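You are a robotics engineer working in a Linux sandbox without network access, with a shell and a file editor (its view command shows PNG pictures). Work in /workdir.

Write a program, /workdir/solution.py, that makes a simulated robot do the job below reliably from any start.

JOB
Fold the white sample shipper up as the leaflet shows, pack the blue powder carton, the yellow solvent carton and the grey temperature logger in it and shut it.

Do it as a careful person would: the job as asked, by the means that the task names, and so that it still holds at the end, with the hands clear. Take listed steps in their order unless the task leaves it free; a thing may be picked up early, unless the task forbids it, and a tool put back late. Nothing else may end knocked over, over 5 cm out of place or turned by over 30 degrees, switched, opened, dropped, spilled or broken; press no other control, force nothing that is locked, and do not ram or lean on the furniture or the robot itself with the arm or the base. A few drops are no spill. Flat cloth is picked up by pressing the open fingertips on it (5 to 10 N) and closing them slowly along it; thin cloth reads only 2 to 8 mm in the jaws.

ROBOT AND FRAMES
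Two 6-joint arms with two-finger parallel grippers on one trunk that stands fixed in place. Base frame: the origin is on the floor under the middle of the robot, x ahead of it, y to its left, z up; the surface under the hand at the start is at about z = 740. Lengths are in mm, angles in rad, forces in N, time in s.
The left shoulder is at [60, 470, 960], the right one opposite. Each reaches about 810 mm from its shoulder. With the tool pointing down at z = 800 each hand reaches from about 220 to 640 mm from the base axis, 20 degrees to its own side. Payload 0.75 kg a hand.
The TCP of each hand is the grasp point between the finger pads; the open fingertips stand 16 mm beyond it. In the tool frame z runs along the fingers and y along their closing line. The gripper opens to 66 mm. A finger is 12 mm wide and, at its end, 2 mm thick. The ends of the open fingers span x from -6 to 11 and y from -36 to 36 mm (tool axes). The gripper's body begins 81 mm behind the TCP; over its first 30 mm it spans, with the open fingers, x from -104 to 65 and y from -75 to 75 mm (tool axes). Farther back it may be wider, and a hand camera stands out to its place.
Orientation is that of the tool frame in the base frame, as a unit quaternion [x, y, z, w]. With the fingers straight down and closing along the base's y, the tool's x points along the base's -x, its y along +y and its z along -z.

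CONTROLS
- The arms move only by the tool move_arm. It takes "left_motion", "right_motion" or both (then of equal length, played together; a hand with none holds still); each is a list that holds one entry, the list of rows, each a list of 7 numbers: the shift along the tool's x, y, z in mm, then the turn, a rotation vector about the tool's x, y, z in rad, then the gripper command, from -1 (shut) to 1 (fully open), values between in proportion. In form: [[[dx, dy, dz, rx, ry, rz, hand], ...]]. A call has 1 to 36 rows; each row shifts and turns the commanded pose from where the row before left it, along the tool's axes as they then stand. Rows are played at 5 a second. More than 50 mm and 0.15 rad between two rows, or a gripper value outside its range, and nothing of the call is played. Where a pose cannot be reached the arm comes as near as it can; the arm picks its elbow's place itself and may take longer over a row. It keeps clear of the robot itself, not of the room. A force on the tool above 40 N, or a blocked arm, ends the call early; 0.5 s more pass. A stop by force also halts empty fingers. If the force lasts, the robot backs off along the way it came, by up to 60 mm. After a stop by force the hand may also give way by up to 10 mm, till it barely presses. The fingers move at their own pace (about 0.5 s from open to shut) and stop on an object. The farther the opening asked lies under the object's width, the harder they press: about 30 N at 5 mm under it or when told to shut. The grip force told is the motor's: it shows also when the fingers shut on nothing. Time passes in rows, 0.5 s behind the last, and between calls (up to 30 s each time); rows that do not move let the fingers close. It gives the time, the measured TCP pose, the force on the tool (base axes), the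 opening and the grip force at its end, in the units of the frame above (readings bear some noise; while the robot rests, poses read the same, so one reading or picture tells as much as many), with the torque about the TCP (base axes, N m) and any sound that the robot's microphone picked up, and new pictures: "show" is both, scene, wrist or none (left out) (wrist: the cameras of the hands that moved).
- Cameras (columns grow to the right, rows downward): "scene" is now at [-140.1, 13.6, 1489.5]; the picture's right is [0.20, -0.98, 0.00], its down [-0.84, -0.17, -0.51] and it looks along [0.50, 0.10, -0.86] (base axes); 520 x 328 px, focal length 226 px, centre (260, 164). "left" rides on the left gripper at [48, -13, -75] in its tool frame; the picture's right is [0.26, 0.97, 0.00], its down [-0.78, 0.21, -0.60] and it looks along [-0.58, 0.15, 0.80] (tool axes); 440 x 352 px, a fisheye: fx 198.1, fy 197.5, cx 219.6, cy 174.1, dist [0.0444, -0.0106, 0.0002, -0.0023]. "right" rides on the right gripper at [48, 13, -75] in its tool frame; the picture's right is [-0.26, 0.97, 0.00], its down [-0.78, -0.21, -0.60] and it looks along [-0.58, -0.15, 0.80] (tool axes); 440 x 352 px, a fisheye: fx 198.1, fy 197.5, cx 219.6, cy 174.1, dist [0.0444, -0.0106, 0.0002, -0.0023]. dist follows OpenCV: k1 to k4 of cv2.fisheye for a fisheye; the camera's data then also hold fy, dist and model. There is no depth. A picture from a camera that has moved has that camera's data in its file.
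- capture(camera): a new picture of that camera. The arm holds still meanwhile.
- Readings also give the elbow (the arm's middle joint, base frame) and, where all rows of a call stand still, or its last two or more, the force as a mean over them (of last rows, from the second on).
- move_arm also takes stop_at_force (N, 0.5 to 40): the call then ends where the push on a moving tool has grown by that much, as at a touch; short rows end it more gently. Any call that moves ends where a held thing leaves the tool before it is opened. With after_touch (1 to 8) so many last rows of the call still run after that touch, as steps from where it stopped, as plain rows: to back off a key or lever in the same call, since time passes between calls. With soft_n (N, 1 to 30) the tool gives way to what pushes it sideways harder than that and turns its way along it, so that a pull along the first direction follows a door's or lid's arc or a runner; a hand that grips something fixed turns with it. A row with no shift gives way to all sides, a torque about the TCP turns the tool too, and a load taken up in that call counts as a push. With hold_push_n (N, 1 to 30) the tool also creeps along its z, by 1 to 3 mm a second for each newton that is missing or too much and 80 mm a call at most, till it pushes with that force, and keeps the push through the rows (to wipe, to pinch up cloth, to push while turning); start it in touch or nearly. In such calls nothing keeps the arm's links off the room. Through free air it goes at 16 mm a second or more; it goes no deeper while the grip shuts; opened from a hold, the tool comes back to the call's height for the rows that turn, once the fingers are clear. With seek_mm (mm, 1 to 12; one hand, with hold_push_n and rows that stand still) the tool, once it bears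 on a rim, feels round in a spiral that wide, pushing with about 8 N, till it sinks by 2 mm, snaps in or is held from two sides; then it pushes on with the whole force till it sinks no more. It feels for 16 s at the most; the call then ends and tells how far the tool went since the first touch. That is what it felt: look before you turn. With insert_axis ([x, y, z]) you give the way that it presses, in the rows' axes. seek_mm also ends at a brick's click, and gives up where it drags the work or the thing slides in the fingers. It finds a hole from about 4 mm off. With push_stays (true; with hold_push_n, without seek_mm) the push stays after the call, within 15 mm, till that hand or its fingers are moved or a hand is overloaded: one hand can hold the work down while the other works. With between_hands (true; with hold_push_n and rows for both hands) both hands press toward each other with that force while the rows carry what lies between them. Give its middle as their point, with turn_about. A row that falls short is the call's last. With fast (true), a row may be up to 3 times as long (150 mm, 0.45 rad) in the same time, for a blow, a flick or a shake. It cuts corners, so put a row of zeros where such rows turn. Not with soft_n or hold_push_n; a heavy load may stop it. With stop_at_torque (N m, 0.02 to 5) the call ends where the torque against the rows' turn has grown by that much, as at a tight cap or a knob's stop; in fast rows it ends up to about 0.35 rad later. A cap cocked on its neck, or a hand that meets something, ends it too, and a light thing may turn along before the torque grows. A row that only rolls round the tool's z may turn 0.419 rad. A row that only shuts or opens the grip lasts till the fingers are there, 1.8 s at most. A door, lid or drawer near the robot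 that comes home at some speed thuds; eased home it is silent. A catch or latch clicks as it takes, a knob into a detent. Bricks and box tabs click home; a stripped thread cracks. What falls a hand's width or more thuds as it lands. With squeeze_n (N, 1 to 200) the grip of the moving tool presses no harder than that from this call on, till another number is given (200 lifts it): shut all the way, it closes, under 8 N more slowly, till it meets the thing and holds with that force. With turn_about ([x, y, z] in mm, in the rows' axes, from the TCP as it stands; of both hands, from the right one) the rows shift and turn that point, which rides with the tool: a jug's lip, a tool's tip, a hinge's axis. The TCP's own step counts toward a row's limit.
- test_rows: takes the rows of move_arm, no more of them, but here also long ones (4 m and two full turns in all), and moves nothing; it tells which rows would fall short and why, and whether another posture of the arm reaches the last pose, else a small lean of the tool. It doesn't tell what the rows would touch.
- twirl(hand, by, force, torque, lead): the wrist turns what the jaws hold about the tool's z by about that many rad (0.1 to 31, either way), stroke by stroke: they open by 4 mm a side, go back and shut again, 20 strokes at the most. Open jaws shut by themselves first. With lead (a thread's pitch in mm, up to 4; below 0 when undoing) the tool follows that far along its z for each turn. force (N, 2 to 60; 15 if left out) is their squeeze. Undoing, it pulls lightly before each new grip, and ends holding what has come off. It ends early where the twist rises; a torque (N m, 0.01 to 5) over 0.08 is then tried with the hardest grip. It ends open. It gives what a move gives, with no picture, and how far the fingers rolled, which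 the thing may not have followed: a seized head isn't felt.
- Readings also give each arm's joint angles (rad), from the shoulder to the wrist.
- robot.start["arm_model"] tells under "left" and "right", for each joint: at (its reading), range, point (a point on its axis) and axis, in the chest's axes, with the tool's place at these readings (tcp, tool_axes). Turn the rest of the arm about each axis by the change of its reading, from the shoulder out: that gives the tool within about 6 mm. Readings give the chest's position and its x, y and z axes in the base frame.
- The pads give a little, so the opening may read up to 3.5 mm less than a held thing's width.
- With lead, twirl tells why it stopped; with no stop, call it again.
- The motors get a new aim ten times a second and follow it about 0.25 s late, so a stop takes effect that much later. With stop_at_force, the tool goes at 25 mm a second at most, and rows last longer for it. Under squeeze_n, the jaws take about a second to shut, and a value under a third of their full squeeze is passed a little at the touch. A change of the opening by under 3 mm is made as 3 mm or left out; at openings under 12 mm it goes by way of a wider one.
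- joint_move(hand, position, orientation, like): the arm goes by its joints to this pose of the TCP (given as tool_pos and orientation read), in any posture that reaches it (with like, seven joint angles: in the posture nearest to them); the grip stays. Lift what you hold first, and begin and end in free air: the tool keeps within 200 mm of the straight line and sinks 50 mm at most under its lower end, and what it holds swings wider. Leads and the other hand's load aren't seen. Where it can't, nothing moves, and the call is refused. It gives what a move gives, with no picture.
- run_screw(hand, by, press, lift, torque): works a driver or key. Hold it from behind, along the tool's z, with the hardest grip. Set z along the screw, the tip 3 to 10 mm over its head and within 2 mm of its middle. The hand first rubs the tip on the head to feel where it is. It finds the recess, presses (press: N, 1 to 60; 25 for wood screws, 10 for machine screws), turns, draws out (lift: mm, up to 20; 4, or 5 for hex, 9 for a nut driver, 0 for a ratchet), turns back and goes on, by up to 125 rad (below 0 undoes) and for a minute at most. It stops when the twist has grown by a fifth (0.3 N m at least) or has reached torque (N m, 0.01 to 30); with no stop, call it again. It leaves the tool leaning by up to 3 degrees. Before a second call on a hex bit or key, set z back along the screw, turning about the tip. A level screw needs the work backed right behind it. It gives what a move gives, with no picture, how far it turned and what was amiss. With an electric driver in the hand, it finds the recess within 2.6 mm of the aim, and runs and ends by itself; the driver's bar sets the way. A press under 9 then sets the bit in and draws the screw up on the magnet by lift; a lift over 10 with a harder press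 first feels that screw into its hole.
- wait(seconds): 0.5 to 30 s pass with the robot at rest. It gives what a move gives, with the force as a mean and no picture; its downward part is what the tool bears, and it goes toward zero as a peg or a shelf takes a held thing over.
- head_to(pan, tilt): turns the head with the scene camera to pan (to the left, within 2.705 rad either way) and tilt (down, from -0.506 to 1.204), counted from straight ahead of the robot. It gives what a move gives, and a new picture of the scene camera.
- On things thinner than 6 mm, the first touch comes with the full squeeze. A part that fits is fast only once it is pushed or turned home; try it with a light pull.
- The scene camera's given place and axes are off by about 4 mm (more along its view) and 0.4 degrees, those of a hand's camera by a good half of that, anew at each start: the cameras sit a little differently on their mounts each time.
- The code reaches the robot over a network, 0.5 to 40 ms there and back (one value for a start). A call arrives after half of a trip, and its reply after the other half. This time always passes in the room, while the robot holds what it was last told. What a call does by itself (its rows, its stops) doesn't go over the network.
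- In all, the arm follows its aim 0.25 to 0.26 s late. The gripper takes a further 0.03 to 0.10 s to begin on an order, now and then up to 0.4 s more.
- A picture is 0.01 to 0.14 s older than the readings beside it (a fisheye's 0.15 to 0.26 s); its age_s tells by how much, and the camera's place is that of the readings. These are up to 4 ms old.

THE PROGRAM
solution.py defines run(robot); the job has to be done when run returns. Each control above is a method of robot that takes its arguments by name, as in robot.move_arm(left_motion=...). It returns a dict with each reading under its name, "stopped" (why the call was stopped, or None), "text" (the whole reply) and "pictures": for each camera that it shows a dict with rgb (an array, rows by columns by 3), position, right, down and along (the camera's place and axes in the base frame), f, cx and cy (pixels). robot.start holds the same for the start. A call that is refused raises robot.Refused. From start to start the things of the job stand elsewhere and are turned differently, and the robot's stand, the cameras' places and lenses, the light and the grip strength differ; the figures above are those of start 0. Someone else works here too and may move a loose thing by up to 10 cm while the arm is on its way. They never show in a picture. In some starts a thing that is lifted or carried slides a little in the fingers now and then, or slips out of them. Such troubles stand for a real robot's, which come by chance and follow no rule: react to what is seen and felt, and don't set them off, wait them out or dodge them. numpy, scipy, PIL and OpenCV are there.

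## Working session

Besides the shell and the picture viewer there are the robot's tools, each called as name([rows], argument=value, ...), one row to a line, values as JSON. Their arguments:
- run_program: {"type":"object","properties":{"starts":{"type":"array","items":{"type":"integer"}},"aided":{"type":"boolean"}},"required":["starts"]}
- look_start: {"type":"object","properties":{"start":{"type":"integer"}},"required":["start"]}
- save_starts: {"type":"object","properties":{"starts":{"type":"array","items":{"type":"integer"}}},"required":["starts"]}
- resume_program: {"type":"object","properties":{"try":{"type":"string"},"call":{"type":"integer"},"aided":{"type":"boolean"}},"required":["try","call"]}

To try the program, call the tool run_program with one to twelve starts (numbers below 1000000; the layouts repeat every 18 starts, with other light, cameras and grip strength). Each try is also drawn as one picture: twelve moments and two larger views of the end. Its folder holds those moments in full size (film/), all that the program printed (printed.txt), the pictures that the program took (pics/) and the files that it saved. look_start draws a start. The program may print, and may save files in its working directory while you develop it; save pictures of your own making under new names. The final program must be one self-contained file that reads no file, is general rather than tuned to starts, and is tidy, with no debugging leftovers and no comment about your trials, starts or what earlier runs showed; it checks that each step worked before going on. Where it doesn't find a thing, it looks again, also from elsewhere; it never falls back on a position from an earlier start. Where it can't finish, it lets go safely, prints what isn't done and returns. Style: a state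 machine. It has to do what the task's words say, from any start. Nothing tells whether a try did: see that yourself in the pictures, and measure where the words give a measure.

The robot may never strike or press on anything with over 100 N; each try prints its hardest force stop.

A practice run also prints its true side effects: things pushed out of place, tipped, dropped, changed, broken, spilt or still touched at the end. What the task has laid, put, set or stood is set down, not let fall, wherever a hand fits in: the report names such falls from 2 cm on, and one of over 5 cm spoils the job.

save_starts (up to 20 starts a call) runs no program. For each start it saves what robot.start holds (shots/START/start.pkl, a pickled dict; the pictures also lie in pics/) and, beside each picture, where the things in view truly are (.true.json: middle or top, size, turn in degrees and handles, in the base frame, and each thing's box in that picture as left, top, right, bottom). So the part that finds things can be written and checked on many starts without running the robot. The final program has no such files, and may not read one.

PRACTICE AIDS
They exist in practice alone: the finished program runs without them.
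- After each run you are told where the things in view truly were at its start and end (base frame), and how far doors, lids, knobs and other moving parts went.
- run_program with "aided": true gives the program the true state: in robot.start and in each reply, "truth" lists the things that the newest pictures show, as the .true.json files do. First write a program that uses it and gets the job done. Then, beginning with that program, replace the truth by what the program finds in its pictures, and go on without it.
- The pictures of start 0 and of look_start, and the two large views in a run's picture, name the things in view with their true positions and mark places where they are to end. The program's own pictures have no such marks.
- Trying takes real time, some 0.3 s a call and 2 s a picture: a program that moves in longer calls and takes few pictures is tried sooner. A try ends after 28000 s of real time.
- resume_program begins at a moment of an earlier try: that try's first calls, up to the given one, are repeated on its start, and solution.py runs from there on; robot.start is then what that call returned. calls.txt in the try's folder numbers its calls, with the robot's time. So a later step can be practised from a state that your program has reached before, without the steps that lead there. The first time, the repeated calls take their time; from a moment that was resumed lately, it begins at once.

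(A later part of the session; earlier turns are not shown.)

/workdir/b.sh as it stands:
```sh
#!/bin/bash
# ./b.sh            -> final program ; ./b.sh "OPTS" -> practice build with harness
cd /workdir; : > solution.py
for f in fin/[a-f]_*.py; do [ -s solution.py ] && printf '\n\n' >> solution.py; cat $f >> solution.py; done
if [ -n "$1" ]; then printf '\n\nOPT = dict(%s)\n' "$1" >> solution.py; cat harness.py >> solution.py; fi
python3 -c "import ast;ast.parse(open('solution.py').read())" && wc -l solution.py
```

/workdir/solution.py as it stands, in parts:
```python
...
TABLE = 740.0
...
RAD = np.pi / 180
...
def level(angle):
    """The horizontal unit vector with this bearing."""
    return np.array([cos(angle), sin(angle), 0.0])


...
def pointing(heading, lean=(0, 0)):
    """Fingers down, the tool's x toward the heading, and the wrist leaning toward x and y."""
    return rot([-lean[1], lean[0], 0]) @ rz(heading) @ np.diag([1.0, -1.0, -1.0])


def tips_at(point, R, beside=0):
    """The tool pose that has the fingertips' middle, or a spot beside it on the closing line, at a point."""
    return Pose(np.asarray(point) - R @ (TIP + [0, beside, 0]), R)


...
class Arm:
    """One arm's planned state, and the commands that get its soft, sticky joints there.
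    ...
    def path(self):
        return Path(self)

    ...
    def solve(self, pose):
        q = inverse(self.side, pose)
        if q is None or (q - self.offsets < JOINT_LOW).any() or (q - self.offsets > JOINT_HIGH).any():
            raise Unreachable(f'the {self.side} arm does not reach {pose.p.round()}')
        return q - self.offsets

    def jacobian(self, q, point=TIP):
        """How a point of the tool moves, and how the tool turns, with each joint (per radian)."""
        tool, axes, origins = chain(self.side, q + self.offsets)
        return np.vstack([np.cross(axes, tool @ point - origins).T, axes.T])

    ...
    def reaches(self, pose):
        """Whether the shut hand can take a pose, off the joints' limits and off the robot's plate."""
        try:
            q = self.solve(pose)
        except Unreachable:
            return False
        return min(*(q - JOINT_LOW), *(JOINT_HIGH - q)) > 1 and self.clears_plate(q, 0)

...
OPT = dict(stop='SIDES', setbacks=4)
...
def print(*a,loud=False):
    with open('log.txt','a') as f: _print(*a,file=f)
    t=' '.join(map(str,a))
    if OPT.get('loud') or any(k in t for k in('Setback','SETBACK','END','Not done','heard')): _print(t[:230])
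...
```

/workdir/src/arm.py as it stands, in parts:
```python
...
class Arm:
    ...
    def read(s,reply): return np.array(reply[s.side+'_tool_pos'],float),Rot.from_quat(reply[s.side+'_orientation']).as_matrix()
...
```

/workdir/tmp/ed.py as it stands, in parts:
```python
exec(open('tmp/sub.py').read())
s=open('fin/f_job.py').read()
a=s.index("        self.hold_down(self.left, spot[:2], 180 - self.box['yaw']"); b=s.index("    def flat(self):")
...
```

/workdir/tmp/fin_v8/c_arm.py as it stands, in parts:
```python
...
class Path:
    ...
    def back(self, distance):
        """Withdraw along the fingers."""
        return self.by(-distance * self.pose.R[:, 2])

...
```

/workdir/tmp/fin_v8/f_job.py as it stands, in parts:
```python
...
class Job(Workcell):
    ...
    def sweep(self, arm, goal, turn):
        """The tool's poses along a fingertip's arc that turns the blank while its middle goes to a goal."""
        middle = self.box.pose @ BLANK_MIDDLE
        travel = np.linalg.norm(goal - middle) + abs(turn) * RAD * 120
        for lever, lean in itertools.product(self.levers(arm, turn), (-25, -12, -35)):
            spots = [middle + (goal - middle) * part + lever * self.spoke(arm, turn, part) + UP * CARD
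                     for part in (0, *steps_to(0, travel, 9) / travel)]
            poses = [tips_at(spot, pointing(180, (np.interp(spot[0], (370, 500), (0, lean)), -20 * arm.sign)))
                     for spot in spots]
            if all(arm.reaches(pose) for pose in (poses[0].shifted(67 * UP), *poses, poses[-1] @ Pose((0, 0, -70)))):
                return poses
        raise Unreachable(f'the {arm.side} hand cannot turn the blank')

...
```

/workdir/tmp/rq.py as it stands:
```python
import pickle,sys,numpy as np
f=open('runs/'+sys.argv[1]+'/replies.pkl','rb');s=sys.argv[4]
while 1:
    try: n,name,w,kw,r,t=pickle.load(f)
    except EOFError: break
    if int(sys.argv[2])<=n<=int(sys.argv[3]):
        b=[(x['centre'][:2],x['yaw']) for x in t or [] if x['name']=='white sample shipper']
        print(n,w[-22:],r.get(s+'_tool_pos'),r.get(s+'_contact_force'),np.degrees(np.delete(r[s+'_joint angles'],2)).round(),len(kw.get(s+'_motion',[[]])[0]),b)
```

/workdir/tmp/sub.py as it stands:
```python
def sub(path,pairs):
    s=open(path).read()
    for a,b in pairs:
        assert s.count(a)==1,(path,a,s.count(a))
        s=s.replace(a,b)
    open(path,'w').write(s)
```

```bash
cd /workdir && for s in 1005 213 195 231; do echo == $s; python3 tmp/rq.py 085_start$s 37 50 left; done; python3 tmp/strokes.py '085*' v; python3 tmp/strokes.py '084*' v
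```

```text
== 1005
37 place.slide.stroke [288.2, 199.0, 824.0] [5.2, -4.7, -5.1] [ 42.  10. 131.  30.  27.  10.] 19 [([364.0, 27.0], 7.0)]
38 place.slide.stroke [287.4, 203.8, 758.4] [-3.6, 5.2, 9.9] [ 42.  22. 132.  50.  18. -12.] 6 [([365.0, 28.0], 7.0)]
39 place.slide.stroke [287.6, 203.5, 758.1] [0.1, 1.4, 14.4] [ 42.  22. 132.  50.  17. -13.] 3 [([365.0, 28.0], 7.0)]
40 place.slide.stroke [291.8, 202.4, 760.0] [4.1, -0.6, 0.4] [ 42.  22. 131.  48.  18. -11.] 21 [([362.0, 27.0], 5.0)]
41 recover.let_go.regain [287.6, 216.8, 825.5] [4.3, -4.1, -5.9] [ 40.   9. 132.  29.  29.   8.] 9 [([362.0, 27.0], 5.0)]
42 regain.settle.command [282.2, 221.9, 824.9] [-0.9, 0.6, -6.8] [ 40.   8. 132.  27.  31.  10.] 0 [([362.0, 27.0], 5.0)]
43 recover.let_go.regain [282.6, 221.6, 825.6] [-0.2, 0.4, -7.7] [ 40.   8. 132.  27.  31.  10.] 0 [([362.0, 27.0], 5.0)]
44 regain.settle.command [282.7, 221.5, 825.8] [1.0, -0.1, -6.2] [ 40.   8. 132.  27.  31.  10.] 0 [([362.0, 27.0], 5.0)]
45 recover.withdraw [299.1, 447.5, 1001.6] [1.8, 0.3, -5.5] [  7. -23. 124.  -2.  77.   1.] 16 [([362.0, 27.0], 5.0)]
46 ecover.locate.overview [299.3, 447.5, 1002.0] [2.7, -1.1, -5.0] [  7. -23. 124.  -2.  77.   1.] 0 [([362.0, 27.0], 5.0)]
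47 place.slide.stroke [287.2, 199.6, 825.5] [1.4, 0.2, 4.6] [ 43.  10. 131.  30.  27.  10.] 19 [([362.0, 27.0], 5.0)]
48 place.slide.stroke [287.3, 204.1, 758.6] [-2.7, 2.5, 7.3] [ 42.  22. 132.  49.  17. -12.] 5 [([362.0, 27.0], 5.0)]
49 place.slide.stroke [287.6, 204.2, 758.1] [-0.7, 1.5, 14.2] [ 42.  22. 132.  50.  17. -12.] 3 [([362.0, 27.0], 5.0)]
50 place.slide.stroke [464.6, 145.5, 762.7] [-10.1, 9.3, 13.7] [ 37.  37. 102.  20.  13.  11.] 24 [([360.0, -14.0], -44.0)]
== 213
37 place.slide.stroke [261.6, 217.4, 824.8] [6.0, -5.7, -5.2] [ 43.   6. 138.  32.  25.   8.] 19 [([340.0, 43.0], 6.0)]
38 place.slide.stroke [262.5, 221.8, 758.2] [-1.7, 4.2, 9.2] [ 43.  19. 139.  59.  15. -21.] 6 [([340.0, 43.0], 6.0)]
39 place.slide.stroke [262.4, 220.9, 757.9] [-2.1, 4.3, 15.8] [ 43.  19. 139.  61.  15. -23.] 3 [([340.0, 42.0], 6.0)]
40 place.slide.stroke [285.0, 218.6, 759.1] [2.8, -2.3, -0.4] [ 40.  21. 135.  52.  17. -17.] 23 [([334.0, 30.0], -2.0)]
41 recover.let_go.regain [279.6, 233.0, 826.3] [2.2, -2.4, -7.7] [ 39.   6. 136.  30.  29.   6.] 9 [([333.0, 31.0], -2.0)]
42 regain.settle.command [274.5, 237.5, 826.7] [1.2, -1.2, -8.7] [ 39.   6. 135.  27.  31.   8.] 0 [([333.0, 31.0], -2.0)]
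43 recover.let_go.regain [274.8, 237.0, 827.2] [2.0, -2.2, -8.1] [ 39.   6. 135.  27.  31.   8.] 0 [([333.0, 31.0], -2.0)]
44 regain.settle.command [274.9, 236.9, 827.4] [1.5, -1.5, -7.2] [ 39.   6. 135.  27.  31.   8.] 0 [([333.0, 31.0], -2.0)]
45 recover.withdraw [302.6, 447.4, 1002.8] [2.8, -0.6, -5.2] [  7. -22. 123.  -2.  76.   1.] 16 [([333.0, 31.0], -2.0)]
46 ecover.locate.overview [302.7, 447.4, 1003.0] [3.2, -1.7, -3.7] [  7. -22. 123.  -2.  76.   1.] 0 [([333.0, 31.0], -2.0)]
47 place.slide.stroke [267.5, 193.0, 824.3] [0.5, 0.2, 5.0] [ 46.   9. 133.  30.  25.  13.] 19 [([333.0, 31.0], -2.0)]
48 place.slide.stroke [269.7, 196.4, 759.1] [-1.5, 3.3, 7.4] [ 45.  21. 134.  52.  16. -11.] 6 [([333.0, 31.0], -2.0)]
49 place.slide.stroke [270.2, 195.9, 758.5] [0.9, -0.8, 13.2] [ 45.  21. 134.  53.  15. -12.] 3 [([334.0, 30.0], -2.0)]
50 place.slide.stroke [441.7, 132.5, 761.8] [-11.2, 10.2, 14.7] [ 39.  36. 102.  21.  18.  12.] 25 [([336.0, -9.0], -49.0)]
== 195
37 place.slide.stroke [258.8, 207.5, 824.2] [5.3, -5.8, -5.1] [ 45.   6. 137.  32.  24.  11.] 19 [([336.0, 34.0], 3.0)]
38 place.slide.stroke [260.1, 213.7, 758.3] [-4.4, 3.1, 10.2] [ 44.  19. 138.  56.  15. -17.] 6 [([336.0, 36.0], 3.0)]
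39 place.slide.stroke [260.8, 212.3, 758.0] [-0.1, 2.3, 13.2] [ 44.  20. 138.  59.  15. -19.] 3 [([337.0, 36.0], 3.0)]
40 place.slide.stroke [447.1, 142.4, 762.0] [-6.5, 7.2, 13.9] [ 38.  36. 104.  23.  16.  10.] 25 [([339.0, -10.0], -41.0)]
41 place.slide.stroke [430.4, 166.1, 826.8] [7.1, -6.8, -6.4] [ 37.  23. 110.  17.  21.  15.] 14 [([339.0, -10.0], -41.0)]
42 place.slide.stroke [391.6, 161.8, 827.6] [0.0, -1.1, -6.3] [ 37.  23. 109.  23.  34.  13.] 5 [([339.0, -10.0], -41.0)]
43 place.slide.stroke [391.2, 163.6, 759.1] [-3.8, 3.4, 6.8] [ 37.  32. 110.  31.  25.   4.] 6 [([339.0, -10.0], -41.0)]
44 place.slide.stroke [391.3, 163.4, 758.7] [-1.4, 1.3, 11.8] [ 37.  32. 110.  31.  25.   4.] 3 [([339.0, -10.0], -41.0)]
45 place.slide.stroke [443.4, 136.4, 761.8] [-9.5, 8.0, 13.2] [ 39.  36. 103.  21.  16.  12.] 9 [([333.0, -4.0], -56.0)]
46 place.slide.stroke [427.7, 159.3, 823.7] [8.6, -6.8, -6.0] [ 38.  24. 109.  17.  22.  16.] 14 [([333.0, -4.0], -56.0)]
47 place.slide.withdraw [298.7, 445.4, 998.9] [8.6, -2.4, 1.8] [  7. -23. 125.  -2.  76.   2.] 13 [([333.0, -4.0], -56.0)]
48 place.calibrate [440.1, 60.7, 849.4] [-10.3, 12.3, 1.6] [  48.   46.   58.   -2.   72. -118.] 24 [([333.0, -4.0], -56.0)]
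49 place.calibrate [300.1, 196.2, 847.0] [5.9, -8.5, -4.0] [ 47.   4. 136.  13.  13. -62.] 13 [([333.0, -4.0], -56.0)]
50 place.calibrate [328.5, 150.5, 908.9] [-7.2, 5.1, 0.0] [ 40.  20.  96.  23.  72. -30.] 11 [([333.0, -4.0], -56.0)]
== 231
37 place.slide.stroke [267.6, 206.7, 824.9] [5.5, -5.7, -3.8] [ 44.   7. 135.  31.  25.  10.] 19 [([346.0, 33.0], 6.0)]
38 place.slide.stroke [269.6, 210.8, 758.4] [-2.5, 4.6, 10.6] [ 43.  20. 136.  55.  16. -16.] 6 [([346.0, 33.0], 6.0)]
39 place.slide.stroke [269.8, 210.1, 758.1] [1.4, -0.8, 12.2] [ 43.  20. 136.  56.  16. -17.] 3 [([346.0, 32.0], 6.0)]
40 place.slide.stroke [449.3, 143.9, 761.9] [-10.7, 10.2, 13.7] [ 38.  36. 103.  21.  15.  11.] 25 [([346.0, -14.0], -39.0)]
41 place.slide.stroke [433.4, 167.3, 824.3] [7.6, -6.9, -5.8] [ 36.  24. 110.  18.  21.  14.] 14 [([346.0, -14.0], -39.0)]
42 place.slide.stroke [395.8, 158.7, 827.1] [-0.4, -0.6, -5.7] [ 37.  23. 108.  23.  34.  13.] 5 [([346.0, -14.0], -39.0)]
43 place.slide.stroke [394.9, 160.8, 759.6] [-1.4, 1.3, 5.3] [ 37.  32. 109.  30.  24.   4.] 6 [([346.0, -13.0], -39.0)]
44 place.slide.stroke [395.3, 160.4, 759.1] [4.2, -3.7, 9.5] [ 37.  32. 109.  31.  24.   3.] 3 [([346.0, -13.0], -39.0)]
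45 place.slide.stroke [445.2, 136.8, 761.8] [-8.7, 8.0, 12.1] [ 39.  36. 103.  21.  17.  12.] 8 [([336.0, -6.0], -57.0)]
46 place.slide.stroke [429.4, 161.0, 823.6] [8.4, -6.2, -6.2] [ 37.  24. 109.  17.  22.  16.] 14 [([336.0, -6.0], -57.0)]
47 place.slide.withdraw [302.1, 447.7, 1001.1] [8.4, -1.7, 0.2] [  7. -22. 124.  -2.  76.   1.] 13 [([336.0, -6.0], -57.0)]
48 place.calibrate [443.5, 60.0, 849.2] [-11.4, 13.4, 0.1] [  48.   47.   57.   -2.   73. -118.] 24 [([336.0, -6.0], -57.0)]
49 place.calibrate [302.1, 195.6, 844.7] [6.4, -7.1, -4.2] [ 47.   5. 136.  13.  13. -63.] 13 [([336.0, -6.0], -57.0)]
50 place.calibrate [332.8, 147.5, 908.2] [-8.8, 7.3, -0.8] [ 40.  21.  94.  23.  72. -30.] 11 [([336.0, -6.0], -57.0)]
49 -55 -49 [-1  2 14] [-10   9  14] [-4 -6  9] [12  4  8] [758.1, 762.7, 757.7, 758.1]
54 -16 -14 [ 6 -3  9] [-8  9 15] [ 2  2 12] [9 3 6] [760.6, 762.7, 758.3, 758.4]
085_start1005 0.89 | strokes 2 grip 0 bites/turns (0, 0)
39 -57 -44 [ 0  2 13] [-6  7 14] [ 2  4 12] [10  5  9] [758.0, 762.0, 758.1, 758.1]
44 -20 -15 [-1  1 12] [-10   8  13] [ 0  0 10] [10  4  6] [758.7, 761.8, 758.4, 758.2]
085_start195 0.78 | strokes 2 grip 0 bites/turns (0, 0)
49 -56 -47 [ 1 -1 13] [-11  10  15] [1 3 9] [11  5  8] [758.5, 761.8, 758.3, 758.1]
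54 -11 -9 [ 1  0 10] [-9  8 12] [ 0  2 13] [8 3 6] [760.4, 762.3, 758.5, 758.2]
085_start213 0.84 | strokes 2 grip 0 bites/turns (0, 0)
39 -55 -45 [ 1 -1 12] [-11  10  14] [0 1 7] [11  5  8] [758.1, 761.9, 758.0, 758.1]
44 -21 -18 [ 4 -4 10] [-9  8 12] [5 4 8] [9 4 5] [759.1, 761.8, 758.6, 758.3]
085_start231 0.81 | strokes 2 grip 0 bites/turns (0, 0)
49 -55 -49 [-2  3 15] [-6  7 13] [-7 -8 11] [10  4  9] [758.2, 762.5, 757.5, 758.4]
54 -7 -7 [ 4 -2  8] [-10   7  14] [-4 -5 14] [ -3 -10  14] [761.4, 762.6, 758.4, 758.2]
101 39 29 [ 3 -5  8] [12 -5  5] [ 7  7 12] [1 1 3] [762.6, 759.5, 758.2, 758.8]
106 33 25 [-6  4 12] [13 -2  6] [3 4 9] [-13  -9  14] [761.6, 758.5, 758.4, 758.4]
128 3 3 [ 4 -2 16] [ 7 -8  4] [4 4 8] [-10 -15  11] [758.3, 757.2, 758.4, 758.0]
084_start1005 0.89 0.74 0.75 | strokes 5 grip 0 bites/turns (2, 1)
084_start195 | strokes 0 grip 0 bites/turns (0, 0)
60 25 17 [ 4 -3 11] [-4 11 12] [-1 -1 10] [0 7 9] [756.8, 756.1, 757.8, 757.7]
65 3 2 [-1  2 15] [-8  6 14] [ 0  1 10] [-9 -7 11] [757.1, 757.4, 757.8, 757.6]
116 38 17 [ 5 -4 12] [12 -6  5] [ 0  1 10] [-10  -5  11] [757.0, 756.1, 757.6, 758.4]
121 38 12 [ 0  0 13] [13 -6  7] [ 2  2 11] [-10  -6  13] [756.7, 756.2, 757.7, 758.5]
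126 34 19 [-4  1 11] [12 -5  5] [-3 -2 11] [-8 -6 11] [757.3, 756.3, 757.6, 758.2]
131 12 7 [ 1 -2 12] [12 -6  4] [ 0  2 10] [-12  -6  10] [756.8, 756.3, 757.7, 757.7]
153 1 1 [ 3 -3 10] [ 9 -9  5] [ 4  4 10] [ -7 -12   9] [756.4, 756.8, 757.9, 758.1]
084_start202 0.67 0.45 0.32 0.56 | strokes 7 grip 0 bites/turns (2, 2)
47 -55 -44 [ 1  1 10] [-10   8  15] [ 3  5 11] [10  4  6] [761.3, 760.7, 761.8, 758.3]
52 -55 -23 [ 4  0 17] [-11   8  16] [0 0 9] [ -3 -12  12] [761.1, 760.6, 762.0, 758.0]
57 -58 -41 [ 1 -2 12] [-10   8  14] [8 6 9] [-6 -8  7] [761.2, 760.4, 762.2, 759.0]
62 -26 -20 [ 0  0 10] [-12   8  13] [2 4 9] [ -2 -11  12] [761.4, 760.7, 760.4, 758.5]
118 35 18 [ 5 -3 12] [12 -5  6] [-2 -2  8] [7 5 5] [760.7, 761.3, 759.1, 758.3]
123 37 16 [-2  0 12] [12 -3  6] [ 1  1 10] [-5 -2 10] [760.9, 761.4, 757.5, 758.3]
128 26 15 [ 1  0 11] [11 -3  5] [-1  2  9] [-12  -8  12] [760.9, 761.5, 757.4, 757.4]
133 11 4 [ 4 -2 10] [10 -4  4] [ 1 -1 14] [-11  -6  12] [761.4, 761.3, 757.2, 757.4]
155 3 3 [ 3 -1 13] [ 4 -6  3] [ 2  2 10] [ -7 -13  11] [761.1, 761.0, 757.3, 757.6]
084_start705 0.80 0.42 0.70 0.77 0.51 0.43 0.58 | strokes 9 grip 0 bites/turns (3, 2)
```

```bash
cd /workdir && ./b.sh && cat > tmp/lock.py <<'E'
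import sys,numpy as np
sys.path.insert(0,'.')
from solution import *
def ratio(arm,spot,way,lean):
    pose=tips_at((*spot,TABLE+3),pointing(180,lean))
    try:q=arm.solve(pose)
    except Unreachable: return None
    J=arm.jacobian(q)[:3]/1000
    C=J@np.diag(1/(arm.STIFFNESS/RAD))@J.T
    F=np.linalg.solve(C,level(way))
    return round(-F[2]/np.hypot(*F[:2]),2),q.round().astype(int).tolist(),arm.reaches(pose)
L,R=Arm('left'),Arm('right')
for spot,way in(((292,203),10),((266,221),10),((290,140),10),((395,161),-25),((450,145),-40),((250,160),20)):
    print(spot)
    for lean in((0,20),(10,20),(20,20),(15,10),(0,0),(-25,20)):
        print('  ',lean,ratio(L,spot,way,lean))
print('right')
for spot,way in(((300,-30),-20),((340,-30),0),((270,-10),-30),((420,-20),25)):
    print(spot)
    for lean in((0,-20),(10,-20),(20,-20),(-25,-20)):
        print('  ',lean,ratio(R,spot,way,lean))
E
python3 tmp/lock.py; grep -h -A1 "SETBACK.*stroke" runs/07[6-9]*/log.txt runs/08*/log.txt | grep -c "force on the tool"; grep -l "force on the tool" runs/07[6-9]*/printed.txt runs/08*/printed.txt runs/07[6-9]*/log.txt runs/08*/log.txt 2>/dev/null | while read f; do echo $f $(grep "force on the tool" $f | cut -c1-110); done
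```

```text
2214 solution.py
(292, 203)
   (0, 20) (np.float64(0.81), [39, 23, 131, 49, 21, -6], True)
   (10, 20) (np.float64(0.57), [35, 26, 124, 43, 34, -2], True)
   (20, 20) (np.float64(0.36), [32, 31, 117, 40, 46, 1], True)
   (15, 10) (np.float64(0.44), [38, 29, 116, 25, 44, 19], True)
   (0, 0) (np.float64(0.6), [48, 26, 119, 0, 35, 48], True)
   (-25, 20) (np.float64(0.93), [53, 21, 143, -154, 18, -154], True)
(266, 221)
   (0, 20) (np.float64(0.78), [40, 20, 137, 58, 18, -15], True)
   (10, 20) (np.float64(0.45), [35, 23, 131, 47, 31, -7], True)
   (20, 20) (np.float64(0.22), [32, 28, 124, 42, 43, -3], True)
   (15, 10) (np.float64(0.33), [39, 26, 123, 27, 40, 16], True)
   (0, 0) (np.float64(0.55), [50, 22, 126, 0, 31, 50], True)
   (-25, 20) (np.float64(0.91), [56, 20, 149, -155, 22, -150], False)
(290, 140)
   (0, 20) (np.float64(0.68), [47, 27, 121, 39, 21, 12], True)
   (10, 20) (np.float64(0.52), [43, 30, 115, 40, 35, 10], True)
   (20, 20) (np.float64(0.36), [40, 35, 108, 40, 47, 10], True)
   (15, 10) (np.float64(0.41), [45, 34, 105, 25, 47, 27], True)
   (0, 0) (np.float64(0.54), [55, 31, 107, 0, 41, 55], True)
   (-25, 20) None
(395, 161)
   (0, 20) (np.float64(0.81), [35, 34, 105, 31, 33, 9], True)
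   (10, 20) (np.float64(0.74), [32, 39, 97, 31, 47, 10], True)
   (20, 20) (np.float64(0.65), [30, 44, 88, 32, 60, 11], True)
   (15, 10) (np.float64(0.66), [35, 43, 86, 20, 59, 23], True)
   (0, 0) (np.float64(0.75), [42, 39, 93, 0, 49, 42], True)
   (-25, 20) None
(450, 145)
   (0, 20) (np.float64(0.71), [32, 42, 90, 26, 40, 13], True)
   (10, 20) (np.float64(0.65), [30, 47, 80, 28, 55, 14], True)
   (20, 20) (np.float64(0.57), [28, 53, 69, 29, 69, 15], True)
   (15, 10) (np.float64(0.58), [33, 52, 67, 18, 69, 25], True)
   (0, 0) (np.float64(0.65), [39, 47, 76, 0, 57, 39], True)
   (-25, 20) None
(250, 160)
   (0, 20) (np.float64(0.11), [50, 23, 131, 49, 17, 4], True)
   (10, 20) (np.float64(-0.03), [46, 26, 125, 46, 30, 5], True)
   (20, 20) (np.float64(-0.1), [42, 30, 119, 45, 42, 5], True)
   (15, 10) (np.float64(0.01), [47, 29, 116, 28, 41, 26], True)
   (0, 0) (np.float64(0.25), [58, 27, 117, 0, 36, 58], True)
   (-25, 20) (np.float64(0.62), [66, 23, 140, -128, 18, -168], False)
right
(300, -30)
   (0, -20) (np.float64(0.26), [56, 38, 98, 23, 29, 38], True)
   (10, -20) (np.float64(0.17), [52, 41, 92, 31, 41, 30], True)
   (20, -20) (np.float64(0.09), [49, 46, 84, 36, 53, 26], True)
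   (-25, -20) (np.float64(0.52), [67, 35, 108, -64, 16, 126], True)
(340, -30)
   (0, -20) (np.float64(0.68), [52, 41, 91, 22, 34, 35], True)
   (10, -20) (np.float64(0.62), [49, 45, 84, 29, 46, 29], True)
   (20, -20) (np.float64(0.54), [46, 50, 75, 34, 59, 27], True)
   (-25, -20) (np.float64(0.65), [62, 37, 104, -55, 15, 113], True)
(270, -10)
   (0, -20) (np.float64(-0.32), [61, 38, 98, 20, 28, 44], True)
   (10, -20) (np.float64(-0.35), [57, 41, 92, 31, 39, 34], True)
   (20, -20) (np.float64(-0.35), [54, 45, 85, 37, 51, 29], True)
   (-25, -20) (np.float64(-0.08), [72, 36, 106, -61, 20, 127], False)
(420, -20)
   (0, -20) (np.float64(0.61), [46, 51, 71, 20, 45, 34], True)
   (10, -20) (np.float64(0.56), [43, 56, 60, 25, 59, 31], True)
   (20, -20) (np.float64(0.49), [41, 64, 46, 29, 74, 32], True)
   (-25, -20) (np.float64(0.63), [54, 44, 90, -28, 17, 79], True)
4
runs/076_start183/printed.txt Setback while bringing the blank between the hands: a move ended early: stopped in row 4 (left hand): the forc
runs/076_start188/printed.txt Setback while bringing the blank between the hands: a move ended early: stopped in row 5 (left hand): the forc
runs/077_start190/printed.txt Setback while raising the front wall: a move ended early: stopped in row 2 (left hand): the force on the tool
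runs/084_start1005/printed.txt Setback while bringing the blank between the hands: a move ended early: stopped in row 5 (left hand): the forc
runs/085_start1005/printed.txt Setback while bringing the blank between the hands: a move ended early: stopped in row 3 (left hand): the forc
runs/085_start213/printed.txt Setback while bringing the blank between the hands: a move ended early: stopped in row 5 (left hand): the forc
runs/076_start183/log.txt Setback while bringing the blank between the hands: a move ended early: stopped in row 4 (left hand): the forc
runs/076_start188/log.txt Setback while bringing the blank between the hands: a move ended early: stopped in row 5 (left hand): the forc
runs/077_start190/log.txt Setback while raising the front wall: a move ended early: stopped in row 2 (left hand): the force on the tool
runs/084_start1005/log.txt Setback while bringing the blank between the hands: a move ended early: stopped in row 5 (left hand): the forc
runs/085_start1005/log.txt Setback while bringing the blank between the hands: a move ended early: stopped in row 3 (left hand): the forc
runs/085_start213/log.txt Setback while bringing the blank between the hands: a move ended early: stopped in row 5 (left hand): the forc
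```

```bash
cd /workdir && python3 - <<'E'
exec(open('tmp/sub.py').read())
sub('fin/f_job.py',[("""            poses = [tips_at(spot, pointing(180, (np.interp(spot[0], (370, 500), (0, lean)), -20 * arm.sign)))
                     for spot in spots]
""","""            leans = np.interp([spot[0] for spot in spots], (270, 370, 500), (18, 0, lean))
            poses = [tips_at(spot, pointing(180, (ahead, -20 * arm.sign))) for spot, ahead in zip(spots, leans)]
"""),
("""        \"\"\"The tool's poses along a fingertip's arc that turns the blank while its middle goes to a goal.\"\"\"
""","""        \"\"\"The tool's poses along a fingertip's arc that turns the blank while its middle goes to a goal.

        Near the robot the wrist leans ahead, so that the fingertip does not dig in; far out it leans back.
        \"\"\"
""")])
E
./b.sh; awk 'length>120' fin/*.py; (time python3 tmp/t_slide.py 0 60) 2>&1 | tail -12; (time python3 mc.py 6) 2>&1 | tail -22
```

```text
2217 solution.py
done

real	0m49.026s
user	0m49.185s
sys	0m0.020s
front_wall.seat.draw_down {'rfing': 7}
lid.fold {'lbox': 9}
shut.tuck_in {'lbox': -11}
shut.lift_off {'lbox': -10}
failures 0

real	0m25.558s
user	0m25.680s
sys	0m0.060s
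```

```bash
cd /workdir && cp -r fin tmp/fin_v9 && ./b.sh "stop='SIDES', setbacks=4"
```

```text
2343 solution.py
```

run_program(starts=[1005,213,183,188], aided=true)

```text
start 1005: the program ran to its end; ended at 218 s after 69 calls; force stops 0; side effects: none; picture: runs/086_start1005/film.png
truly, at the start (base frame, mm): white sample shipper middle [254.0, 307.0, 741.0], turned 24.0 degrees; blue powder carton middle [462.0, -83.0, 755.0], turned 167.0 degrees; white sample shipper inside top [253.0, 308.0, 743.0], turned 24.0 degrees; yellow solvent carton middle [442.0, 12.0, 755.0], turned -86.0 degrees; grey temperature logger middle [286.0, -24.0, 749.0], turned -121.0 degrees; white sample shipper right side middle [353.0, 352.0, 741.0], turned to 0.0 degrees (shut 90.0, open 0.0); white sample shipper right front ear middle [387.0, 276.0, 741.0], turned to -0.0 degrees (shut 90.0, open 0.0); white sample shipper right back ear middle [319.0, 425.0, 741.0], turned to 0.0 degrees (shut 90.0, open 0.0); white sample shipper front wall middle [288.0, 233.0, 741.0], turned to -0.0 degrees (shut 90.0, open 0.0); white sample shipper back wall middle [221.0, 380.0, 741.0], turned to -0.0 degrees (shut 90.0, open 0.0); white sample shipper wall top middle [298.0, 211.0, 741.0], turned to -0.0 degrees (shut 90.0, open 0.0); white sample shipper inner wall middle [308.0, 189.0, 741.0], turned to -0.0 degrees (shut 90.0, open 0.0); white sample shipper right lid wing middle [277.0, 492.0, 741.0], turned to 0.0 degrees (shut 90.0, open 0.0); white sample shipper lid middle [189.0, 449.0, 741.0], turned to -0.0 degrees (shut 90.0, open 0.0); white sample shipper left side middle [156.0, 262.0, 741.0], turned to 0.0 degrees (shut 90.0, open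 0.0); white sample shipper left front ear middle [190.0, 187.0, 741.0], turned to -0.0 degrees (shut 90.0, open 0.0)
truly, at the end (base frame, mm): white sample shipper middle [353.0, -6.0, 742.0], turned -57.0 degrees; blue powder carton middle [307.0, -251.0, 755.0], turned 179.0 degrees; white sample shipper inside top [354.0, -5.0, 743.0], turned -57.0 degrees; yellow solvent carton middle [396.0, -253.0, 755.0], turned -2.0 degrees; grey temperature logger middle [484.0, -254.0, 749.0], turned -180.0 degrees; white sample shipper left lid wing middle [434.0, 162.0, 742.0], turned to 0.8 degrees (shut 90.0, open 0.0); white sample shipper right front ear middle [341.0, -141.0, 742.0], turned to 0.4 degrees (shut 90.0, open 0.0); white sample shipper left back ear middle [362.0, 128.0, 742.0], turned to 0.4 degrees (shut 90.0, open 0.0); shipper leaflet middle [692.0, 375.0, 873.0], turned -84.0 degrees; white sample shipper left side middle [294.0, 85.0, 742.0], turned to 0.5 degrees (shut 90.0, open 0.0)
truly, parts that move: white sample shipper right side turns from 90 (shut) to 0 (open) degrees: 0 at the start, 0 to 0.4 on the way, 0.4 at the end; white sample shipper right front ear turns from 90 (shut) to 0 (open) degrees: -0 at the start, -0 to 0.4 on the way, 0.4 at the end; white sample shipper right back ear turns from 90 (shut) to 0 (open) degrees: 0 at the start, 0 to 0.3 on the way, 0.3 at the end; white sample shipper front wall turns from 90 (shut) to 0 (open) degrees: -0 at the start, -0 to 0.2 on the way, 0 at the end; white sample shipper back wall turns from 90 (shut) to 0 (open) degrees: -0 at the start, -0 to 0.1 on the way, -0 at the end; white sample shipper wall top turns from 90 (shut) to 0 (open) degrees: -0 at the start, -0 to -0 on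 the way, 0 at the end; white sample shipper inner wall turns from 90 (shut) to 0 (open) degrees: -0 at the start, -0 to -0 on the way, 0 at the end; white sample shipper right lid wing turns from 90 (shut) to 0 (open) degrees: 0 at the start, 0 to 0.7 on the way, 0.7 at the end
20 SETBACK [('clear', 1772), ('approach', 1598)]
Setback while moving the items out of the way: the logger is not where it was.
END t=218 real=316 at 353 -6 -57 err 0 6 0

start 213: the program ran to its end; ended at 233 s after 75 calls; force stops 0; side effects: none; picture: runs/086_start213/film.png
truly, at the start (base frame, mm): white sample shipper middle [254.0, 307.0, 741.0], turned 24.0 degrees; blue powder carton middle [462.0, -83.0, 755.0], turned 167.0 degrees; white sample shipper inside top [253.0, 309.0, 743.0], turned 24.0 degrees; yellow solvent carton middle [442.0, 12.0, 755.0], turned -86.0 degrees; grey temperature logger middle [286.0, -24.0, 749.0], turned -121.0 degrees; white sample shipper inner wall middle [308.0, 189.0, 741.0], turned to -0.0 degrees (shut 90.0, open 0.0); white sample shipper wall top middle [298.0, 211.0, 741.0], turned to -0.0 degrees (shut 90.0, open 0.0); white sample shipper left front ear middle [190.0, 187.0, 741.0], turned to -0.0 degrees (shut 90.0, open 0.0); white sample shipper front wall middle [288.0, 233.0, 741.0], turned to -0.0 degrees (shut 90.0, open 0.0); white sample shipper right back ear middle [319.0, 425.0, 741.0], turned to 0.0 degrees (shut 90.0, open 0.0); white sample shipper right side middle [353.0, 352.0, 741.0], turned to 0.0 degrees (shut 90.0, open 0.0); white sample shipper right lid wing middle [277.0, 492.0, 741.0], turned to 0.0 degrees (shut 90.0, open 0.0); white sample shipper left side middle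 [156.0, 262.0, 741.0], turned to 0.0 degrees (shut 90.0, open 0.0); white sample shipper back wall middle [221.0, 381.0, 741.0], turned to -0.0 degrees (shut 90.0, open 0.0); white sample shipper right front ear middle [387.0, 276.0, 741.0], turned to -0.0 degrees (shut 90.0, open 0.0); white sample shipper lid middle [189.0, 449.0, 741.0], turned to -0.0 degrees (shut 90.0, open 0.0)
truly, at the end (base frame, mm): white sample shipper middle [334.0, -5.0, 742.0], turned -59.0 degrees; blue powder carton middle [305.0, -250.0, 755.0], turned 179.0 degrees; white sample shipper inside top [335.0, -4.0, 743.0], turned -59.0 degrees; yellow solvent carton middle [395.0, -253.0, 755.0], turned -2.0 degrees; grey temperature logger middle [484.0, -254.0, 749.0], turned 180.0 degrees; white sample shipper left lid wing middle [419.0, 161.0, 742.0], turned to 0.6 degrees (shut 90.0, open 0.0); white sample shipper right front ear middle [319.0, -140.0, 742.0], turned to 0.0 degrees (shut 90.0, open 0.0); white sample shipper left back ear middle [347.0, 129.0, 742.0], turned to 0.4 degrees (shut 90.0, open 0.0); shipper leaflet middle [692.0, 375.0, 873.0], turned -84.0 degrees; white sample shipper left side middle [278.0, 88.0, 742.0], turned to 0.5 degrees (shut 90.0, open 0.0)
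truly, parts that move: white sample shipper inner wall turns from 90 (shut) to 0 (open) degrees: -0 at the start, -0 to -0 on the way, 0 at the end; white sample shipper wall top turns from 90 (shut) to 0 (open) degrees: -0 at the start, -0 to -0 on the way, 0 at the end; white sample shipper left front ear turns from 90 (shut) to 0 (open) degrees: -0 at the start, -0 to -0 on the way, 0 at the end; white sample shipper front wall turns from 90 (shut) to 0 (open) degrees: -0 at the start, -0 to 0.1 on the way, 0 at the end; white sample shipper right back ear turns from 90 (shut) to 0 (open) degrees: 0 at the start, 0 to 0.3 on the way, 0.3 at the end; white sample shipper right side turns from 90 (shut) to 0 (open) degrees: 0 at the start, 0 to 0.4 on the way, 0.4 at the end; white sample shipper right lid wing turns from 90 (shut) to 0 (open) degrees: 0 at the start, 0 to 0.6 on the way, 0.6 at the end; white sample shipper left side turns from 90 (shut) to 0 (open) degrees: 0 at the start, 0 to 0.5 on the way, 0.5 at the end
21 SETBACK [('clear', 1773), ('run', 1610)]
Setback while moving the items out of the way: the logger is not between the fingers.
END t=233 real=337 at 334 -5 -59 err -1 6 1

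start 183: the program ran to its end; ended at 208 s after 70 calls; force stops 0; side effects: none; picture: runs/086_start183/film.png
truly, at the start (base frame, mm): white sample shipper middle [472.0, 174.0, 741.0], turned 70.0 degrees; blue powder carton middle [359.0, -209.0, 755.0], turned 82.0 degrees; white sample shipper inside top [470.0, 175.0, 743.0], turned 70.0 degrees; yellow solvent carton middle [327.0, -8.0, 755.0], turned -170.0 degrees; grey temperature logger middle [524.0, -60.0, 749.0], turned -137.0 degrees; white sample shipper left lid wing middle [289.0, 136.0, 741.0], turned to 0.0 degrees (shut 90.0, open 0.0); white sample shipper lid middle [325.0, 227.0, 741.0], turned to -0.0 degrees (shut 90.0, open 0.0); white sample shipper left back ear middle [360.0, 100.0, 741.0], turned to 0.0 degrees (shut 90.0, open 0.0); white sample shipper back wall middle [396.0, 201.0, 741.0], turned to -0.0 degrees (shut 90.0, open 0.0); white sample shipper left side middle [436.0, 72.0, 741.0], turned to 0.0 degrees (shut 90.0, open 0.0); white sample shipper lid flap middle [258.0, 251.0, 741.0], turned to 0.0 degrees (shut 90.0, open 0.0); white sample shipper left front ear middle [514.0, 45.0, 741.0], turned to -0.0 degrees (shut 90.0, open 0.0); white sample shipper right lid wing middle [355.0, 320.0, 741.0], turned to 0.0 degrees (shut 90.0, open 0.0); white sample shipper right back ear middle [433.0, 303.0, 741.0], turned to 0.0 degrees (shut 90.0, open 0.0); white sample shipper right side middle [508.0, 276.0, 741.0], turned to 0.0 degrees (shut 90.0, open 0.0); white sample shipper front wall middle [548.0, 147.0, 741.0], turned to -0.0 degrees (shut 90.0, open 0.0)
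truly, at the end (base frame, mm): white sample shipper middle [401.0, 4.0, 742.0], turned -51.0 degrees; blue powder carton middle [313.0, -241.0, 755.0], turned -179.0 degrees; white sample shipper inside top [402.0, 5.0, 743.0], turned -51.0 degrees; yellow solvent carton middle [491.0, -239.0, 755.0], turned -180.0 degrees; grey temperature logger middle [401.0, -241.0, 749.0], turned -180.0 degrees; white sample shipper left lid wing middle [464.0, 180.0, 742.0], turned to 0.9 degrees (shut 90.0, open 0.0); white sample shipper left back ear middle [396.0, 138.0, 742.0], turned to 0.3 degrees (shut 90.0, open 0.0); white sample shipper right front ear middle [404.0, -132.0, 742.0], turned to 0.2 degrees (shut 90.0, open 0.0); white sample shipper left side middle [333.0, 88.0, 742.0], turned to 0.4 degrees (shut 90.0, open 0.0)
truly, parts that move: white sample shipper left lid wing turns from 90 (shut) to 0 (open) degrees: 0 at the start, 0 to 0.9 on the way, 0.9 at the end; white sample shipper lid turns from 90 (shut) to 0 (open) degrees: -0 at the start, -0 to 0.1 on the way, 0 at the end; white sample shipper left back ear turns from 90 (shut) to 0 (open) degrees: 0 at the start, 0 to 0.3 on the way, 0.3 at the end; white sample shipper back wall turns from 90 (shut) to 0 (open) degrees: -0 at the start, -0.1 to -0 on the way, -0.1 at the end; white sample shipper left side turns from 90 (shut) to 0 (open) degrees: 0 at the start, 0 to 0.4 on the way, 0.4 at the end; white sample shipper lid flap turns from 90 (shut) to 0 (open) degrees: 0 at the start, 0 to 0.6 on the way, 0.6 at the end; white sample shipper left front ear turns from 90 (shut) to 0 (open) degrees: -0 at the start, -0 to 0.2 on the way, 0.2 at the end; white sample shipper right lid wing turns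 from 90 (shut) to 0 (open) degrees: 0 at the start, 0 to 1.1 on the way, 1.1 at the end
END t=208 real=322 at 401 4 -51 err -1 -2 -1

start 188: the program ran to its end; ended at 224 s after 73 calls; force stops 0; side effects: none; picture: runs/086_start188/film.png
truly, at the start (base frame, mm): white sample shipper middle [338.0, 344.0, 741.0], turned 42.0 degrees; blue powder carton middle [236.0, 134.0, 755.0], turned 11.0 degrees; white sample shipper inside top [337.0, 345.0, 743.0], turned 42.0 degrees; yellow solvent carton middle [296.0, -88.0, 755.0], turned 3.0 degrees; grey temperature logger middle [388.0, -77.0, 749.0], turned 83.0 degrees; white sample shipper left front ear middle [312.0, 210.0, 741.0], turned to -0.0 degrees (shut 90.0, open 0.0); white sample shipper front wall middle [391.0, 283.0, 741.0], turned to -0.0 degrees (shut 90.0, open 0.0); white sample shipper right side middle [419.0, 416.0, 741.0], turned to 0.0 degrees (shut 90.0, open 0.0); white sample shipper wall top middle [408.0, 265.0, 741.0], turned to -0.0 degrees (shut 90.0, open 0.0); white sample shipper back wall middle [284.0, 404.0, 741.0], turned to -0.0 degrees (shut 90.0, open 0.0); white sample shipper right front ear middle [473.0, 354.0, 741.0], turned to -0.0 degrees (shut 90.0, open 0.0); white sample shipper inner wall middle [424.0, 246.0, 741.0], turned to 0.0 degrees (shut 90.0, open 0.0); white sample shipper left side middle [257.0, 272.0, 741.0], turned to 0.0 degrees (shut 90.0, open 0.0); white sample shipper right back ear middle [365.0, 475.0, 741.0], turned to 0.0 degrees (shut 90.0, open 0.0); white sample shipper left back ear middle [204.0, 332.0, 741.0], turned to 0.0 degrees (shut 90.0, open 0.0); white sample shipper lid middle [234.0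, 461.0, 741.0], turned to -0.0 degrees (shut 90.0, open 0.0)
truly, at the end (base frame, mm): white sample shipper middle [331.0, -3.0, 742.0], turned -57.0 degrees; blue powder carton middle [491.0, -246.0, 755.0], turned 0.0 degrees; white sample shipper inside top [333.0, -2.0, 743.0], turned -57.0 degrees; yellow solvent carton middle [314.0, -246.0, 755.0], turned 0.0 degrees; grey temperature logger middle [400.0, -245.0, 749.0], turned 180.0 degrees; white sample shipper left lid wing middle [412.0, 165.0, 742.0], turned to 0.5 degrees (shut 90.0, open 0.0); white sample shipper right front ear middle [321.0, -139.0, 742.0], turned to 0.4 degrees (shut 90.0, open 0.0); white sample shipper left back ear middle [340.0, 131.0, 742.0], turned to 0.5 degrees (shut 90.0, open 0.0); white sample shipper left side middle [272.0, 87.0, 742.0], turned to 0.6 degrees (shut 90.0, open 0.0)
truly, parts that move: white sample shipper left front ear turns from 90 (shut) to 0 (open) degrees: -0 at the start, -0 to 0.3 on the way, 0.3 at the end; white sample shipper front wall turns from 90 (shut) to 0 (open) degrees: -0 at the start, -0 to 0.2 on the way, 0.1 at the end; white sample shipper right side turns from 90 (shut) to 0 (open) degrees: 0 at the start, 0 to 0.5 on the way, 0.5 at the end; white sample shipper wall top turns from 90 (shut) to 0 (open) degrees: -0 at the start, -0.1 to -0 on the way, -0.1 at the end; white sample shipper back wall turns from 90 (shut) to 0 (open) degrees: -0 at the start, -0.1 to 0.2 on the way, -0 at the end; white sample shipper right front ear turns from 90 (shut) to 0 (open) degrees: -0 at the start, -0 to 0.4 on the way, 0.4 at the end; white sample shipper inner wall turns from 90 (shut) to 0 (open) degrees: 0 at the start, 0 to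 0 on the way, -0 at the end; white sample shipper left side turns from 90 (shut) to 0 (open) degrees: 0 at the start, 0 to 0.6 on the way, 0.6 at the end
26 SETBACK [('clear', 1772), ('approach', 1598)]
Setback while moving the items out of the way: the blue carton is not where it was.
END t=224 real=334 at 331 -3 -57 err -2 1 -0
```

```bash
cd /workdir && python3 tmp/strokes.py '086*' && ./b.sh && grep -c "OPT\|truth" solution.py
```

```text
086_start1005 0.82 | strokes 2 grip 0 bites/turns (0, 0)
086_start183 0.93 0.78 0.90 | strokes 4 grip 0 bites/turns (0, 0)
086_start188 0.58 0.69 | strokes 3 grip 0 bites/turns (0, 0)
086_start213 0.87 | strokes 2 grip 0 bites/turns (0, 0)
2217 solution.py
0
```

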